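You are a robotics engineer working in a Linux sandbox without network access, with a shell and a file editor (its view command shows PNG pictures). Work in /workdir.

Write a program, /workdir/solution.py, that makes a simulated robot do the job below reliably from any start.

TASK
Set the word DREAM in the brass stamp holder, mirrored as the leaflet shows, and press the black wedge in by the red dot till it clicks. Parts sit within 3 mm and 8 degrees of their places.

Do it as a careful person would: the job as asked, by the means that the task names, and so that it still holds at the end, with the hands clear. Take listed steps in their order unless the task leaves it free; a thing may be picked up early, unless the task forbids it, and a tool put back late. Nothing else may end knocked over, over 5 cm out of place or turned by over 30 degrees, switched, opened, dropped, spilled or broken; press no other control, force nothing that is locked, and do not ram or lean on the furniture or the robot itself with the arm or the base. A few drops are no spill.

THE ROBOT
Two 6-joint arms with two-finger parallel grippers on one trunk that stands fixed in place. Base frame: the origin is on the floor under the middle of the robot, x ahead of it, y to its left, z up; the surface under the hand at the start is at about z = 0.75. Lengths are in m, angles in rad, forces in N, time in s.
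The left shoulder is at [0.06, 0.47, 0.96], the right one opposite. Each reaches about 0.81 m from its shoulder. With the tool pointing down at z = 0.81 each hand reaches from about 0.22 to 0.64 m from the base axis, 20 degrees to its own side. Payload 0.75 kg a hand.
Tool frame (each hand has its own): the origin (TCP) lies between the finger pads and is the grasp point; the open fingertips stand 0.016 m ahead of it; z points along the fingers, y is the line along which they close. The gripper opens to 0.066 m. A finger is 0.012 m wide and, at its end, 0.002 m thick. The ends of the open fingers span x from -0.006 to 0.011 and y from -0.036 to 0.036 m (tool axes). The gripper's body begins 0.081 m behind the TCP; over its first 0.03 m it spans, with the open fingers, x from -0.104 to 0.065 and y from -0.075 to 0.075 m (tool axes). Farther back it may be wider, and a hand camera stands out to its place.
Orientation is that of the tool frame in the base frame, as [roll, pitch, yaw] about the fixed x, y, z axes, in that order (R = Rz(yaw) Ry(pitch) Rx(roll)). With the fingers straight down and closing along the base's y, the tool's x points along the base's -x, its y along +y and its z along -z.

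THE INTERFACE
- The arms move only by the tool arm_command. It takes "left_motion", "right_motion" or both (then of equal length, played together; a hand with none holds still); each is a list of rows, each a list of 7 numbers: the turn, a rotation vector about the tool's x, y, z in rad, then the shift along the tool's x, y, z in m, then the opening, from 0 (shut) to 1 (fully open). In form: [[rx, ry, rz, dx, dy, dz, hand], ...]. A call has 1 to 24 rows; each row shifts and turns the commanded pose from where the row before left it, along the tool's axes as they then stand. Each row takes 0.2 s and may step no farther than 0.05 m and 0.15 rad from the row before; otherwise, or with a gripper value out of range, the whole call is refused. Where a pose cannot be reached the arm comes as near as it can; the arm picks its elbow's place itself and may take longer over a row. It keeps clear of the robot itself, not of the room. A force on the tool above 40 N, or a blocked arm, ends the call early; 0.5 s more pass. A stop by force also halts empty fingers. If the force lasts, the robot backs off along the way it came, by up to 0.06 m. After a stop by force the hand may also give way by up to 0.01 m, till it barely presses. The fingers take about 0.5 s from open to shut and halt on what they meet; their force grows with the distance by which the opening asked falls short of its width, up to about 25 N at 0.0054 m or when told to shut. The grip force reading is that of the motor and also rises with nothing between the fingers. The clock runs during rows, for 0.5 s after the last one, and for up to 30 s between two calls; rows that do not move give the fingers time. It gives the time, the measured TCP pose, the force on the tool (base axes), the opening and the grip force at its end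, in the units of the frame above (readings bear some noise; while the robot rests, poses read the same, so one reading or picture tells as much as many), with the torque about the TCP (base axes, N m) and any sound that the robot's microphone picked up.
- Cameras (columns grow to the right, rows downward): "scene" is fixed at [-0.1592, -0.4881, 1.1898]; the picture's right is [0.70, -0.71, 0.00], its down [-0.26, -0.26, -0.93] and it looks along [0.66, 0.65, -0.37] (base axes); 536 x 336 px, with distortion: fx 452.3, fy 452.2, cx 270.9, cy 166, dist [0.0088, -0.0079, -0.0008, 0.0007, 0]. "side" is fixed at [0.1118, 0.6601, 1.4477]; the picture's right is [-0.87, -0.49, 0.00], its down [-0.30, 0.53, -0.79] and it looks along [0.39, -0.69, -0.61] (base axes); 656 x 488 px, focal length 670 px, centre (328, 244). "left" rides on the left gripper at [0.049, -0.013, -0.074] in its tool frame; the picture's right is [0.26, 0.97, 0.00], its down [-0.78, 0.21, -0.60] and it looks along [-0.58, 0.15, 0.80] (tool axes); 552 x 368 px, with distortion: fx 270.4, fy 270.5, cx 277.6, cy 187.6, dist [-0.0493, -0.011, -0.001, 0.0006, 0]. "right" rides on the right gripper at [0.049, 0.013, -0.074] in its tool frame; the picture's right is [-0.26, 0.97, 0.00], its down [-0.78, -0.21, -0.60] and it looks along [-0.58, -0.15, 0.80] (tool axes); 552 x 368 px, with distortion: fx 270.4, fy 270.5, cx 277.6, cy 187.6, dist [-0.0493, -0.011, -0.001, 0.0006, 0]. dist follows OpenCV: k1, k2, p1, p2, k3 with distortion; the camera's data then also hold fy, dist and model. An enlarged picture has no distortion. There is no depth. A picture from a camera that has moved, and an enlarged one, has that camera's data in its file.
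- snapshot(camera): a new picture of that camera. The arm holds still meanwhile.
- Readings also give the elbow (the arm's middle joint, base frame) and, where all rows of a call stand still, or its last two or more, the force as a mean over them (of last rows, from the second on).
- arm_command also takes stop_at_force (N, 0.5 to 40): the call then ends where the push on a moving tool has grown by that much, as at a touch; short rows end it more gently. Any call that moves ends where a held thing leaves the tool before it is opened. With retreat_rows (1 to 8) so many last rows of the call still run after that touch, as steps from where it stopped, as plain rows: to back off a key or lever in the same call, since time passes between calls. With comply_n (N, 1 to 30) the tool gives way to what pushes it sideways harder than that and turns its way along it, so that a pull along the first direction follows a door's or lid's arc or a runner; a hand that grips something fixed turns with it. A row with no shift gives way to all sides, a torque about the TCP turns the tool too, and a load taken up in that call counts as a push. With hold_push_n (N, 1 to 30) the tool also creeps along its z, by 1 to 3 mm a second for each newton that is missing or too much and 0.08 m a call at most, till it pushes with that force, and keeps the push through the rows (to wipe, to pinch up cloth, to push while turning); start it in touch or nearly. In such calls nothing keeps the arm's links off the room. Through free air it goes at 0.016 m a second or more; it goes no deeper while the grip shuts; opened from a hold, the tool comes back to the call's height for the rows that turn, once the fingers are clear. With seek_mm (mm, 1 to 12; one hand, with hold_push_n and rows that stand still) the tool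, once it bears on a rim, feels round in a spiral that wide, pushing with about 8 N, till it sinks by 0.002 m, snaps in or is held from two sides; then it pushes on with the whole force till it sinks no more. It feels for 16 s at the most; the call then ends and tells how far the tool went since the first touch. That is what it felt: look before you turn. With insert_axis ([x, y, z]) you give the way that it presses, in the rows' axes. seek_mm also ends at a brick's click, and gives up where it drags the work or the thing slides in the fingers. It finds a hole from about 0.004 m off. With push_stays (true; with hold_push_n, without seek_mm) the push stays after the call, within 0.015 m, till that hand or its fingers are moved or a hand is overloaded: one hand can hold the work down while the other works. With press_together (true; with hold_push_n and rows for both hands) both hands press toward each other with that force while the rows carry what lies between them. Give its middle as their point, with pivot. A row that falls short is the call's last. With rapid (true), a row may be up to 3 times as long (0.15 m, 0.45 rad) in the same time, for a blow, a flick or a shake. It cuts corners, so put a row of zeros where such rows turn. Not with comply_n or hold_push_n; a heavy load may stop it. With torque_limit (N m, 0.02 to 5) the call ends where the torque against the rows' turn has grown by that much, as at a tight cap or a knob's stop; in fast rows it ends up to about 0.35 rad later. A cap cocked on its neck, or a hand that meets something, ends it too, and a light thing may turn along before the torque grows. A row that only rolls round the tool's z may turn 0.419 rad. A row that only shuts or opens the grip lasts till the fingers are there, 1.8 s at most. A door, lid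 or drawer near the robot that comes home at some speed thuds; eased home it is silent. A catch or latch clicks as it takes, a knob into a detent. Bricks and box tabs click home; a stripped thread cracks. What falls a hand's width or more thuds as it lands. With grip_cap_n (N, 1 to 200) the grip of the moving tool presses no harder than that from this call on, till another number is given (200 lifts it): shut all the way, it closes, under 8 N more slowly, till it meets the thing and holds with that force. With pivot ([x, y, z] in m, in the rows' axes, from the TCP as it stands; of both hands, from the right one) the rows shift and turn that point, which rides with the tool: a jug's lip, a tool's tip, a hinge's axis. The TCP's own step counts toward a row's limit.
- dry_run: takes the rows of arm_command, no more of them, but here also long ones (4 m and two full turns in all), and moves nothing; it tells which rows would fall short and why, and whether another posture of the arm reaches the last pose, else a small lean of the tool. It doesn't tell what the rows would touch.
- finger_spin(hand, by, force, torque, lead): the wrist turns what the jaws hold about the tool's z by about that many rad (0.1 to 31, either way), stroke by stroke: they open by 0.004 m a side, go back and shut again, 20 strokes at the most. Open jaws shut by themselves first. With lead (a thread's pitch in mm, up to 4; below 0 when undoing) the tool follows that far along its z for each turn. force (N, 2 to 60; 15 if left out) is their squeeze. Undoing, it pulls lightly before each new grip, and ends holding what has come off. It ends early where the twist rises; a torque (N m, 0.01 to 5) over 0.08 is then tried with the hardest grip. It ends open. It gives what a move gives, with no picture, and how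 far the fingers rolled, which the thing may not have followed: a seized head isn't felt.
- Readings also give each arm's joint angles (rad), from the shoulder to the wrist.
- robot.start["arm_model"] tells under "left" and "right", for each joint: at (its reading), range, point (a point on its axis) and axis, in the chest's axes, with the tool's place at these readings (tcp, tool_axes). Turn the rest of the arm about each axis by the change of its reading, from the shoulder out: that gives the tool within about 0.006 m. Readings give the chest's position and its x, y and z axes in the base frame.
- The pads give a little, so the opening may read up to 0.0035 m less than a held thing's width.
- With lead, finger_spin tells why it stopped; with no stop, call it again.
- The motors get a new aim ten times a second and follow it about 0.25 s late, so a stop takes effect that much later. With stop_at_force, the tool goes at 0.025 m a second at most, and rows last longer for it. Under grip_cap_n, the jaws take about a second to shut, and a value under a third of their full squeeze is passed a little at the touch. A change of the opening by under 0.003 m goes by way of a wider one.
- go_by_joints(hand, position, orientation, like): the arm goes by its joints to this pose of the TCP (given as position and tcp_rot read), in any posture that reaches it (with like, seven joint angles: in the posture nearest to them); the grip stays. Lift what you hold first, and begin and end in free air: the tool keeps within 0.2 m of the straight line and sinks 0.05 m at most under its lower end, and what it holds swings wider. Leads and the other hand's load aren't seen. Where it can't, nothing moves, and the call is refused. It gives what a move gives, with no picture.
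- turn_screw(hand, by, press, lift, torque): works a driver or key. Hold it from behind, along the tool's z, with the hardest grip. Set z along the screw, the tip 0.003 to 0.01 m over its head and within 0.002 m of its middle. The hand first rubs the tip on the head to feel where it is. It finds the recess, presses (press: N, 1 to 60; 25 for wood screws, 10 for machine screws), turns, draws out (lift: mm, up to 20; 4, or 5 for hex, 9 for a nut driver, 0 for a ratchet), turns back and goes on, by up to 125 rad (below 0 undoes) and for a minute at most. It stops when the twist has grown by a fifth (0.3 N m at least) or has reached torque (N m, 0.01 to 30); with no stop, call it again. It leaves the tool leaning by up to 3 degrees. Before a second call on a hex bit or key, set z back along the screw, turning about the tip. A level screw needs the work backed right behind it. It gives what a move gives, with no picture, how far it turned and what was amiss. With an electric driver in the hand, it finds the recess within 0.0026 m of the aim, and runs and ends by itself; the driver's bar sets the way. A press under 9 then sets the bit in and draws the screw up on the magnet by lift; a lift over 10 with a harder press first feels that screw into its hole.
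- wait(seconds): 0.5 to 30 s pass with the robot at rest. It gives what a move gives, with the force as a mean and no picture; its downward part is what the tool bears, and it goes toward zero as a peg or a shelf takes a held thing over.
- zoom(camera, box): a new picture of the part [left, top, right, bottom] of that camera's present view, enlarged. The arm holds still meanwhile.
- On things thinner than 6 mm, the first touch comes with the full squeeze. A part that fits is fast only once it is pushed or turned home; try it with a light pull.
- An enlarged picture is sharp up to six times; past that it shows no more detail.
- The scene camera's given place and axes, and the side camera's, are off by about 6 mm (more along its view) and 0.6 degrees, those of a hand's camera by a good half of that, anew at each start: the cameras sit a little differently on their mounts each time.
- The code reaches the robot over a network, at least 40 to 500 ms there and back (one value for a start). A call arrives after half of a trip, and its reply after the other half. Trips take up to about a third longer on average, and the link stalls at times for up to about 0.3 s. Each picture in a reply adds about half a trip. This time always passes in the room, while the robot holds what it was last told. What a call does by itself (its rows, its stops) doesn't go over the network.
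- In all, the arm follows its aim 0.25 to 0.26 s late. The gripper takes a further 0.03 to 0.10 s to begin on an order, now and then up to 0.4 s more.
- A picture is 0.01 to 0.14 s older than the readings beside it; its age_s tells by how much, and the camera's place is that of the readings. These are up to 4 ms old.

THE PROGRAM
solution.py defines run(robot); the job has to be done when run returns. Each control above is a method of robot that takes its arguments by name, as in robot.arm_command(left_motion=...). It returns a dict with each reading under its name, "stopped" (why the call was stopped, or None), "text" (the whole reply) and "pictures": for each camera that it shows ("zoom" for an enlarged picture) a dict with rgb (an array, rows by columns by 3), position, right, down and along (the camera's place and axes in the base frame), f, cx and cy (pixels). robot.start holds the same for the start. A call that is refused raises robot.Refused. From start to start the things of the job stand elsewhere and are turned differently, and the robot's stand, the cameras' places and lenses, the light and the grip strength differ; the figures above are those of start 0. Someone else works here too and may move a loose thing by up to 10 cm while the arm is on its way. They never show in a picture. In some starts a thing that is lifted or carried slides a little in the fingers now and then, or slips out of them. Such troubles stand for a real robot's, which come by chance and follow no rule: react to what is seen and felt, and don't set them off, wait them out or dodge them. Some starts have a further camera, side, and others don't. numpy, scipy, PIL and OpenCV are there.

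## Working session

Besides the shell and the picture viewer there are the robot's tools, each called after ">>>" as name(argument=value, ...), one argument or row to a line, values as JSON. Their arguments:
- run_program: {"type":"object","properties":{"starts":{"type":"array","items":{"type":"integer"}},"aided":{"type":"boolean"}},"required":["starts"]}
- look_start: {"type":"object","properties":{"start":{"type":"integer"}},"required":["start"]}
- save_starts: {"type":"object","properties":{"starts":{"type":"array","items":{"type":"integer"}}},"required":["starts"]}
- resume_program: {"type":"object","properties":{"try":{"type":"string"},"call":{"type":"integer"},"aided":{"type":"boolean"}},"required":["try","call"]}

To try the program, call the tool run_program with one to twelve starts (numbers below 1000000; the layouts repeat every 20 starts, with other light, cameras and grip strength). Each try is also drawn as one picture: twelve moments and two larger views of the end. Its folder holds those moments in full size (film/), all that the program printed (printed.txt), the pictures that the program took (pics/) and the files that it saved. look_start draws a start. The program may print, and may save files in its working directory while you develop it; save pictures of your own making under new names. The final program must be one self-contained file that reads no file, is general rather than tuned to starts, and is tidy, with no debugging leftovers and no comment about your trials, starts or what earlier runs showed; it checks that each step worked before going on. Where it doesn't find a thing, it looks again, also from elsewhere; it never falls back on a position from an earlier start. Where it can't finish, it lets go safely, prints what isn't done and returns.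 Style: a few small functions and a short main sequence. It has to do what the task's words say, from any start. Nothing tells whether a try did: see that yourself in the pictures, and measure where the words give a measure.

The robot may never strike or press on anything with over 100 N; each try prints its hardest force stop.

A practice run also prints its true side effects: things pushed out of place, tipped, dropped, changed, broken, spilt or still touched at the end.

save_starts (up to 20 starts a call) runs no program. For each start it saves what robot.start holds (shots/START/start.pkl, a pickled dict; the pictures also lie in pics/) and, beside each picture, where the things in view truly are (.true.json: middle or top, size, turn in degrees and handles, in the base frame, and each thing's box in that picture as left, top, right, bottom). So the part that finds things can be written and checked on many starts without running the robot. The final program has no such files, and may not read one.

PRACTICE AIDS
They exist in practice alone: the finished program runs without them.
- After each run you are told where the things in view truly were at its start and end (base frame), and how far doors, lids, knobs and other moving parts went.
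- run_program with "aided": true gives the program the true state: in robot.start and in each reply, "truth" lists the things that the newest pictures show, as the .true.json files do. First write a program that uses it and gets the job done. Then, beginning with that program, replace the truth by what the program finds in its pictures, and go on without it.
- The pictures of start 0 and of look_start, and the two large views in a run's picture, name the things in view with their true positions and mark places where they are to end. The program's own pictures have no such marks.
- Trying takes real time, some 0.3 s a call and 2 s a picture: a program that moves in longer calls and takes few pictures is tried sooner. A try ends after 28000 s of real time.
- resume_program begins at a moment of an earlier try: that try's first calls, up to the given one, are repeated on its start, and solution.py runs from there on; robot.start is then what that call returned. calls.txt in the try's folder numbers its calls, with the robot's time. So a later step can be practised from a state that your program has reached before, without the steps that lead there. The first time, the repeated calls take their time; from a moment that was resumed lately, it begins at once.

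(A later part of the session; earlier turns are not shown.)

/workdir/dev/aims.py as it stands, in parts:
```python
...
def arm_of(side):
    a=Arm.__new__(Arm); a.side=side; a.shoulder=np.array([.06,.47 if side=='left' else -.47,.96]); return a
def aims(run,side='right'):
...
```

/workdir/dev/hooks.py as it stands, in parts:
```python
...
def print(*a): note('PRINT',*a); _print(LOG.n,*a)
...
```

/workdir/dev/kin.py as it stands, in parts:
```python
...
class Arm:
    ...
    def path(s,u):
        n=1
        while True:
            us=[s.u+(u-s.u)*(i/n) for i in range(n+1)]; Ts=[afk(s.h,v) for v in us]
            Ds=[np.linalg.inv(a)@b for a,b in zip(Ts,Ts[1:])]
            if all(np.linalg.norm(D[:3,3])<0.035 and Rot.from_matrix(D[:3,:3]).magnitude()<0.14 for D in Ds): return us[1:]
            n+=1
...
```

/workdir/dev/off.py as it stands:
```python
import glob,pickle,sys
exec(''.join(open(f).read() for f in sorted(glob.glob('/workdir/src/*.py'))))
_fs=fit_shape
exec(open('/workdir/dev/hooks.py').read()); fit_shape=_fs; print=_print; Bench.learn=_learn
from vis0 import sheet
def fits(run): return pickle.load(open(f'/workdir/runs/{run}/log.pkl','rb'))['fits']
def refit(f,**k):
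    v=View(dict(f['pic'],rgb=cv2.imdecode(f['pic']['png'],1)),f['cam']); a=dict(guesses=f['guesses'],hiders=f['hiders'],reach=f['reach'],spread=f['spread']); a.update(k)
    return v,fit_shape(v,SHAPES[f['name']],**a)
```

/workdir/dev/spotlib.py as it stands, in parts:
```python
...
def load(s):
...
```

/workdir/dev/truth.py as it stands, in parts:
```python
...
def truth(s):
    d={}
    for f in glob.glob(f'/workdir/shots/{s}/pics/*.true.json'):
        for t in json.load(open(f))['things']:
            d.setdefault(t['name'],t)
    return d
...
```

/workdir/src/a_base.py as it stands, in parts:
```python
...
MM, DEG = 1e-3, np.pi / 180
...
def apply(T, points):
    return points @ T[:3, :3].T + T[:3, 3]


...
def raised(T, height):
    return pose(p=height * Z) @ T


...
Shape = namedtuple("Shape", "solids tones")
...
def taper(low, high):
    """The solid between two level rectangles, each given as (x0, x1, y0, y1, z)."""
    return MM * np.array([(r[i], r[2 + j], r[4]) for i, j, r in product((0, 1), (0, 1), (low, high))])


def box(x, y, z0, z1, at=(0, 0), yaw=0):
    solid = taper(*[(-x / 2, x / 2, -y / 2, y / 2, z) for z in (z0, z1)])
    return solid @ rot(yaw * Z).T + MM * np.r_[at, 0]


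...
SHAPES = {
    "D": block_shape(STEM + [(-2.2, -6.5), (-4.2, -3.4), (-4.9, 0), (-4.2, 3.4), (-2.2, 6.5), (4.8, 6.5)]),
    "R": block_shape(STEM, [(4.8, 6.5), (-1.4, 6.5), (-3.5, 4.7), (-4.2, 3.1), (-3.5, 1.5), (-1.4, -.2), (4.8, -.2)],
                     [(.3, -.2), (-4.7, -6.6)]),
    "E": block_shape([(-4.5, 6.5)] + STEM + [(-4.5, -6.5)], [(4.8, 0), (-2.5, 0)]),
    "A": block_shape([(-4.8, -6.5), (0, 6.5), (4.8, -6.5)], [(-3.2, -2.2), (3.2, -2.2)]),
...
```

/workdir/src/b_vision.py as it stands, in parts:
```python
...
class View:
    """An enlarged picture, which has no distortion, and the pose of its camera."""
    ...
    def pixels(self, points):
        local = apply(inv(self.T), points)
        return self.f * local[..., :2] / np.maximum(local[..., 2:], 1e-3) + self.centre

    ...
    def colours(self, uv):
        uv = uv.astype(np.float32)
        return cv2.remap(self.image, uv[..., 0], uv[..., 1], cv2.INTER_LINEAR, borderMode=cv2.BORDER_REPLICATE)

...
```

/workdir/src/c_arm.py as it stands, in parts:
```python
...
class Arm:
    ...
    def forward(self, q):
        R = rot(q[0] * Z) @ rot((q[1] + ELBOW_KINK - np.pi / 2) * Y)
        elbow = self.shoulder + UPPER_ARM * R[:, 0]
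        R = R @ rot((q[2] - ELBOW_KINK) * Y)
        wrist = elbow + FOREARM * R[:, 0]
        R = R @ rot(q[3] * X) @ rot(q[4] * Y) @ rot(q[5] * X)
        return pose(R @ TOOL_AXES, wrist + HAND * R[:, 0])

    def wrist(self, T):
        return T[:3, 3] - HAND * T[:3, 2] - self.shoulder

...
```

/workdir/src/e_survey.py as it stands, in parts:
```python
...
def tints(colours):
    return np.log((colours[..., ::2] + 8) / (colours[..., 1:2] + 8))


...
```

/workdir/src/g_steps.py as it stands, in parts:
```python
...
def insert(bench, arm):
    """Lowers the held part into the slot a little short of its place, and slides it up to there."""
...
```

```bash
cd /workdir && cat dev/truth.py; cat > dev/t34.py <<'E'
import sys; sys.path.insert(0,'dev')
from aims import *
import json
A=arm_of('right'); rows=[]
for run in sorted(glob.glob('runs/01[0-3]*')):
    try: o=aims(run)
    except Exception as e: continue
    for x in o:
        if not x['stopped']:
            rows.append((norm(A.wrist(A.forward(x['aim']))),*(x['aim']-x['q'])*1e3))
rows=np.array(rows)
for a,b in zip((.3,.45,.52,.55,.57,.58,.585,.59,.595),(.45,.52,.55,.57,.58,.585,.59,.595,.61)):
    r=rows[(rows[:,0]>a)&(rows[:,0]<=b)]
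    if len(r): print(a,b,len(r),'mean',r[:,1:].mean(0),'sd',r[:,1:].std(0))
for s in range(20):
    t=json.load(open(glob.glob(f'shots/{s}/pics/*scene*.true.json')[0]))
    t=t if isinstance(t,list) else list(t.values())[0]
    print(s,[np.round(x['centre'][:2],3).tolist() for x in t if 'brass' in x['name']].__repr__(),end='; ')
E
python3 dev/t34.py; ls shots | head -30 | tr '\n' ' '
```

```text
import json,glob,pickle
def truth(s):
    d={}
    for f in glob.glob(f'/workdir/shots/{s}/pics/*.true.json'):
        for t in json.load(open(f))['things']:
            d.setdefault(t['name'],t)
    return d
if __name__=='__main__':
    for s in range(20):
        st=pickle.load(open(f'/workdir/shots/{s}/start.pkl','rb'))
        print('--',s,list(st['pictures']), st['left_position'],st['right_position'], st['chest position'])
        for n,t in sorted(truth(s).items()):
            print('  %-22s'%n,t['centre'],t['size'],t['yaw'],t['tilt'],t['foot_top_z'],{k:v for k,v in t.items() if k not in('name','centre','size','yaw','tilt','foot_top_z','box')} or '')
0.3 0.45 152 mean [ -1.2 -13.2  -6.2   1.7  -1.    1.7] sd [ 9.9 14.4 14.4 10.8  9.8 10.7]
0.45 0.52 110 mean [ -1.6 -18.8  -4.3   3.5  -3.2  -3.5] sd [ 5.8 11.8  8.8  6.8  4.5  8.7]
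0.52 0.55 161 mean [  0.2 -18.  -10.    0.4  -0.5  -1.2] sd [ 4.6 10.5  8.1  2.8  4.5  7.2]
0.55 0.57 81 mean [ -6.6 -21.6   6.6  -1.7  -2.   -6.5] sd [ 9.3 24.5 23.8 18.8 14.4 11.2]
0.57 0.58 47 mean [ -1.8 -25.2   3.1   2.3  -5.2  -2.7] sd [ 5.1 15.6  9.1  5.6  6.6  5.3]
0.58 0.585 32 mean [ -4.3 -28.2   4.2   3.3  -5.6  -6. ] sd [ 5.  13.2  7.5  4.   4.8  6.5]
0.585 0.59 38 mean [ -1.7 -24.2  -1.8   3.4  -2.4  -3.7] sd [ 4.7 29.8 38.3 16.5 25.7 12.9]
0.59 0.595 5 mean [ -4.1 -34.   -1.9   5.8  -7.   -2.6] sd [ 5.3 18.3 11.6  1.9  7.8  5.7]
0.595 0.61 34 mean [ -8.8  29.7 -43.4 -20.2  41.8   0.2] sd [11.3 86.  72.1 38.1 63.  13.2]
0 1 10 11 12 13 14 15 16 17 18 19 2 3 4 5 6 7 8 9 Traceback (most recent call last):
  File "/workdir/dev/t34.py", line 18, in <module>
    print(s,[np.round(x['centre'][:2],3).tolist() for x in t if 'brass' in x['name']].__repr__(),end='; ')
                                                           ^
TypeError: 'float' object is not iterable
```

```bash
cd /workdir && python3 - <<'E'
import sys; sys.path.insert(0,'dev')
from truth import truth
for s in range(20):
    print(s,[x['centre'][:2] for n,x in truth(s).items() if 'brass' in n][0],end='; ')
E
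echo; python3 dev/aims.py runs/013_start10 250 266;  python3 dev/aims.py runs/013_start13 279 302
```

```text
0 [0.505, -0.01]; 1 [0.505, -0.11]; 2 [0.505, -0.06]; 3 [0.505, -0.01]; 4 [0.505, -0.01]; 5 [0.505, -0.01]; 6 [0.555, -0.06]; 7 [0.505, -0.11]; 8 [0.505, -0.01]; 9 [0.505, -0.01]; 10 [0.505, -0.01]; 11 [0.505, -0.01]; 12 [0.505, -0.01]; 13 [0.505, -0.06]; 14 [0.555, -0.06]; 15 [0.505, -0.01]; 16 [0.505, -0.01]; 17 [0.505, -0.11]; 18 [0.505, -0.06]; 19 [0.505, -0.06]; 
250  7 daim  -25 -174   52  -77   81   90 | dq  -23 -150   53  -69   85   66 | e   -7  -41    5    3   -0    2
251 18 daim -244  388 -747 -137  366  203 | dq -251  358 -726 -144  365  209 | e   -0  -11  -17   10    1   -4
253  3 daim   14   42  -38  -13   13    5 | dq   10   46  -44   -8   17    3 | e    4  -14  -12    5   -4   -2
254  3 daim  -11  -36   -0   -5  -10    4 | dq   -0    0   -9   -4   -8    4 | e   -7  -50   -3    4   -5   -1
255  2 daim   -1   -0    0   -3   17    3 | dq   -2   -2   -3   -6   13    3 | e   -6  -49    0    7   -1   -1
256  2 daim    0   35    1   10    1   -1 | dq   -0   11  -12    6   16    6 | e   -6  -25   13   11  -17   -7
257  2 daim   -0   -2    0   -8  -12  -10 | dq   -2   -2    4   -0  -18   -3 | e   -5  -25    9    4  -11  -15
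259  9 daim   14   35   14    6  -18  -13 | dq    6   28   18    3  -29  -17 | e    4  -19    5    6   -0  -11
260  2 daim   -0    0   -0   -9   -3    9 | dq    1    3   -2  -11    4    6 | e    3  -22    7    9   -6   -9
261  2 daim   -1   -2   -1   11   -5   -9 | dq   -0    1    3    6  -12   -1 | e    2  -24    3   14    1  -17
262  2 daim   -0  -36  -11    1   11   -4 | dq    1   -9   -6    2   19   -6 | e    1  -51   -2   14   -7  -15
263  6 daim    0   53   12   -6  -29   -1 | dq    2   14   14   -0  -35  -10 | e   -1  -11   -3    8    0   -6
264  4 daim  -13    7    1   -3   11   11 | dq   -8   15  -12    2   19    6 | e   -6  -19    9    3   -8   -0
265  2 daim   -1    3    1   -0    2  -15 | dq    0    1   -1   -3    1   -1 | e   -8  -17   12    5   -7  -14
266  3 daim   -2    4    2    7    0   -7 | dq   -2   -2    7    9   -6  -10 | e   -8  -10    7    3   -1  -12
279  3 daim    2   -2    0   -9   19   12 | dq    5    1   12  -14   14   13 | e    1  -27   10    7   -3   -9
280  4 daim   -0  -40  -11   10  -17  -12 | dq    0  -16  -13    7  -10   -9 | e    0  -52   12   11  -11  -12
281  5 daim    0   44   12  -11   13   16 | dq    0   13    7   -7    7    7 | e   -0  -22   17    7   -4   -3
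282  3 daim   -1  -36   -0    8  -10   -0 | dq    0   -0    1    5   -5    6 | e   -1  -57   16   11   -9   -9
284  9 daim  -19   64    9   22  -22  -50 | dq  -10   27   19   30  -29  -47 | e  -10  -20    6    3   -2  -12
285  2 daim   -5    1    5   17   -6  -19 | dq   -3    1    1   10  -10  -18 | e  -12  -20    9   11    2  -14
286  2 daim   -4    0    4   13   10   -6 | dq   -6    2    3   16   17   -7 | e  -10  -22   11    7   -5  -13
287  2 daim   -0   -1    4    8  -19   -9 | dq    0   -0    1    7  -15   -4 | e  -10  -23   14    8   -9  -17
288  5 daim   -0   13    6    4  -13  -13 | dq   -0    9    4    6  -13  -12 | e  -10  -19   16    6  -10  -18
289  4 daim   12  -44    1    7    9   10 | dq    1  -11    8   -1    3    3 | e    1  -52    9   15   -4  -11
290  3 daim    2   -5    2    7  -14   -8 | dq    3  -10    4   10  -20   -4 | e    0  -47    7   12    2  -15
291  3 daim    1    2    2  -11   12   12 | dq    1    1   -2   -8   19    3 | e    0  -46   11   10   -5   -5
292  2 daim    0    2    3    0  -18    5 | dq    1   -1    1    0  -21    7 | e   -0  -43   13    9   -2   -8
294  4 daim    3   -1    1  -41   25   24 | dq    4   -2    2  -40   29   22 | e   -1  -42   11    8   -6   -6
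295  2 daim    1   -1    0   -7  -19    7 | dq    0   -0    3   -2  -24    2 | e   -0  -43    9    4   -1   -1
296  2 daim    1   -2    0   -4   15    4 | dq    0   -1    5   -7   15    7 | e    1  -43    4    6   -1   -4
297  3 daim    1   -2   -0    9  -17  -11 | dq    2    1   -3    5   -8   -2 | e   -0  -46    7   10  -11  -14
298  4 daim    0   45    2   -8  -15   -5 | dq    2   16    3   -5  -20   -6 | e   -1  -17    6    7   -6  -13
299  2 daim  -11    2    1    6   -1   -2 | dq   -2    4   -1    4   -2   -3 | e  -10  -19    8    8   -5  -12
300  3 daim   -1    3    1   -6    7   -3 | dq   -1    5    1   -2    3   -4 | e  -11  -21    8    5   -2  -11
301  2 daim   -1    0    1    8  -11   -2 | dq    0    4   -5    0    2    1 | e  -11  -25   14   13  -15  -14
```

```bash
cd /workdir && cat > dev/t35.py <<'E'
import sys; sys.path.insert(0,'dev')
exec(open('dev/off.py').read())
ims=[]
for run in '013_start10','013_start13':
    seen=set()
    for f in fits(run):
        if f['name']=='wedge' and f['fit'][1]>.6 and f['n'] not in seen:
            seen.add(f['n'])
            v=View(dict(f['pic'],rgb=cv2.imdecode(f['pic']['png'],1)),f['cam']); T=f['fit'][2]
            d=norm(T[:3,3]-v.T[:3,3]); r=v.f*.02/d; c=v.pixels(T[:3,3]+.005*Z)
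            M=np.array([[140/r,0,140-c[0]*140/r],[0,140/r,110-c[1]*140/r]])
            im=cv2.warpAffine(v.rgb,M,(280,220),flags=cv2.INTER_CUBIC)
            im=(255*(im/255.)**.6).astype(np.uint8)
            cv2.putText(im,f"{f['n']} d{d*1e3:.0f} z{T[2,3]*1e3:.1f}",(2,12),0,.45,(255,255,0)); ims.append(im)
ims=ims[:16]
while len(ims)%4: ims.append(0*ims[0])
cv2.imwrite('view/m.png',np.vstack([np.hstack(ims[i:i+4]) for i in range(0,len(ims),4)])[...,::-1])
E
python3 dev/t35.py
```

```text
(no output)
```

View /workdir/view/m.png

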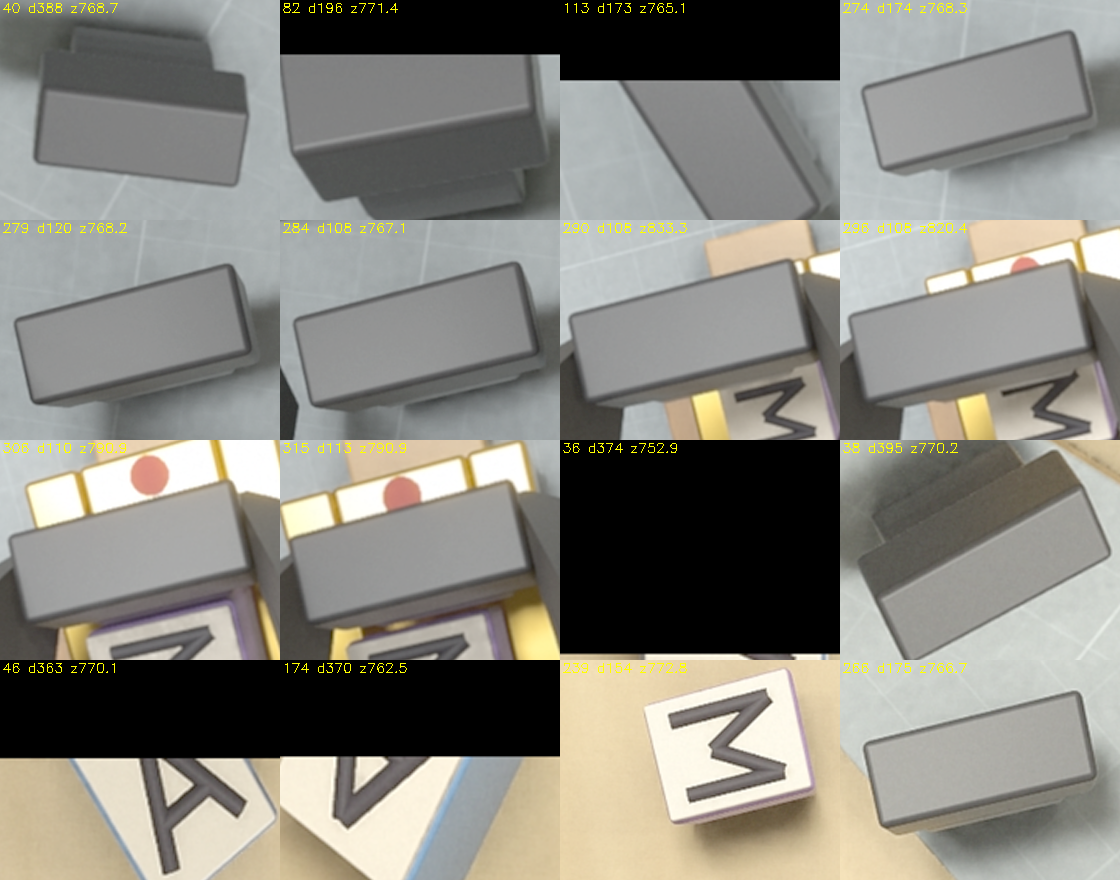

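```bash
cd /workdir && cat > dev/t36.py <<'E'
import sys; sys.path.insert(0,'dev')
exec(open('dev/off.py').read())
F=[]
for run in '013_start10','013_start13':
    for f in fits(run):
        if f['name']=='wedge' and f['fit'][1]>.7 and f['n'] not in (36,46,82,113,174,229): F.append((run[-2:],f))
print([(r,f['n']) for r,f in F])
def wedge(b,t):
    if b==0: return SHAPES0
    return Shape(np.array([box(11,28,.3,t-b), box(10.7, 20, -6.6, .3), taper((-4.4, 4.4, -9.9, 9.9, -13.5), (-5.35, 5.35, -10, 10, -6.6)),
        taper((-5.5,5.5,-14,14,t-b),(-5.5+b,5.5-b,-14+b,14-b,t))]),np.ones(4))
SHAPES0=SHAPES['wedge']
for b in 0,.4,.5,.6,.7,.8:
    SHAPES['wedge']=wedge(b,13.5); z=[];q=[];tl=[]
    for r,f in F:
        v,fit=refit(f,guesses=[raised(f['fit'][2],.002)],reach=.003)
        z.append(fit.T[2,3]/MM); q.append(fit.quality); tl.append(np.arccos(fit.T[2,2])/DEG)
    print(b,' '.join('%5.1f'%x for x in z)); print('   q%.2f'%np.mean(q),'tilt',np.round(tl,1))
E
python3 dev/t36.py; grep -h "learn r [DREAM]" runs/013_start1*/trace.txt | awk '{print $1,$4,$7}' | tr '\n' ';'
```

```text
[('10', 40), ('10', 274), ('10', 279), ('10', 284), ('10', 290), ('10', 296), ('10', 306), ('10', 315), ('13', 38), ('13', 266), ('13', 271), ('13', 273), ('13', 277), ('13', 283), ('13', 293), ('13', 302)]
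0 768.0 768.2 768.3 767.9 833.5 820.5 790.8 790.7 769.2 764.6 768.5 769.1 840.5 824.5 803.5 781.3
   q0.87 tilt [3.  2.  5.7 7.8 0.7 0.2 0.9 1.8 3.  3.1 1.3 1.3 0.6 0.9 2.6 0.8]
0.4 765.9 770.5 766.0 766.6 836.3 820.2 789.7 789.8 770.7 769.1 768.0 772.7 838.7 820.8 803.4 781.5
   q0.72 tilt [0.4 1.2 6.2 8.  2.2 0.7 1.4 2.2 2.  1.9 1.4 1.2 1.  2.2 3.1 0.7]
0.5 767.1 771.2 765.8 765.5 836.8 823.8 794.5 789.4 770.3 769.4 772.2 772.5 839.2 821.2 807.9 781.3
   q0.76 tilt [0.3 0.7 6.1 7.8 1.9 1.7 1.6 3.  2.3 1.6 2.  1.  1.  2.  1.6 1. ]
0.6 767.8 771.8 765.9 765.9 837.2 824.4 795.1 795.4 771.1 770.0 772.9 772.9 839.8 822.2 808.4 780.3
   q0.79 tilt [0.5 0.6 5.8 7.6 1.7 1.5 1.4 0.6 2.1 1.4 1.3 0.7 0.9 1.6 1.8 0.5]
0.7 768.8 772.0 772.9 772.3 837.9 824.9 795.6 796.3 772.0 770.7 773.3 773.3 840.2 824.5 808.8 780.4
   q0.82 tilt [0.8 5.2 5.8 7.1 1.3 1.  1.2 1.  2.7 1.2 1.1 0.4 1.3 0.9 1.9 1.3]
0.8 770.2 773.1 766.5 767.2 838.6 825.6 796.3 796.5 773.1 771.3 773.7 773.6 840.6 825.7 804.4 780.7
   q0.76 tilt [1.1 5.6 6.5 7.2 1.  0.8 1.1 1.1 3.4 1.1 0.9 0.3 0.7 3.6 0.3 2.2]
36 D 762.9];37 R -129.6;38 E -145.1;43 A 775.3];46 M 774.;48 D 766.;81 R -129.3;112 E -145.1;139 E -239.2;172 A 773.6];235 M 765.4];37 E -191.5;42 R -204.2;43 D -140.7;47 M 768.8];50 A -176.7;53 D -141.9;83 R -204.8;126 E -192.5;127 A -176.4;159 A -178.9;178 A -226.9;181 A -227.5;239 M 764.9];
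```

```bash
cd /workdir && cat > dev/t37.py <<'E'
import sys; sys.path.insert(0,'dev')
exec(open('dev/off.py').read())
d=pickle.load(open('runs/013_start13/log.pkl','rb'))
print([list(r) for c,k,r in d['log'] if c=='zoom'][0]); print([(c,r['heard']) for c,k,r in d['log'] if 'heard' in r][:9])
for run in sorted(glob.glob('runs/01[123]*')):
    out=[]
    for f in fits(run[5:]):
        if f['name']=='holder' and f['fit'][1]>.45 and f['n']<36:
            v=View(dict(f['pic'],rgb=cv2.imdecode(f['pic']['png'],1)),f['cam']); T=f['fit'][2]
            out.append('%.2f/%.2f'%tuple(tints(v.colours(v.pixels(apply(T,np.array([[-.0518,0,0],[.0518,0,0]])))[None]))[0,:,0]))
    print(run[5:],*out)
E
python3 dev/t37.py
```

```text
['stopped', '1.84 times; it has an f, cx and cy of its own']
[('arm_command', 'snap'), ('arm_command', 'pop')]
011_start12
011_start17
011_start3
011_start6Traceback (most recent call last):
  File "/workdir/dev/t37.py", line 9, in <module>
    v=View(dict(f['pic'],rgb=cv2.imdecode(f['pic']['png'],1)),f['cam']); T=f['fit'][2]
                                          ~~~~~~~~^^^^^^^
KeyError: 'png'
```

```bash
cd /workdir && sed -i "s/01\[123\]/013/" dev/t37.py && python3 dev/t37.py | tail -2
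```

```text
013_start10 0.98/0.22 1.00/0.23 0.85/0.21 0.88/0.22 0.93/0.21 0.89/0.22 0.85/0.00 0.91/0.22
013_start13 1.01/0.25 1.06/0.24 0.86/0.22 0.88/0.23 0.94/0.22 0.94/0.24 0.85/0.00 0.91/0.24
```

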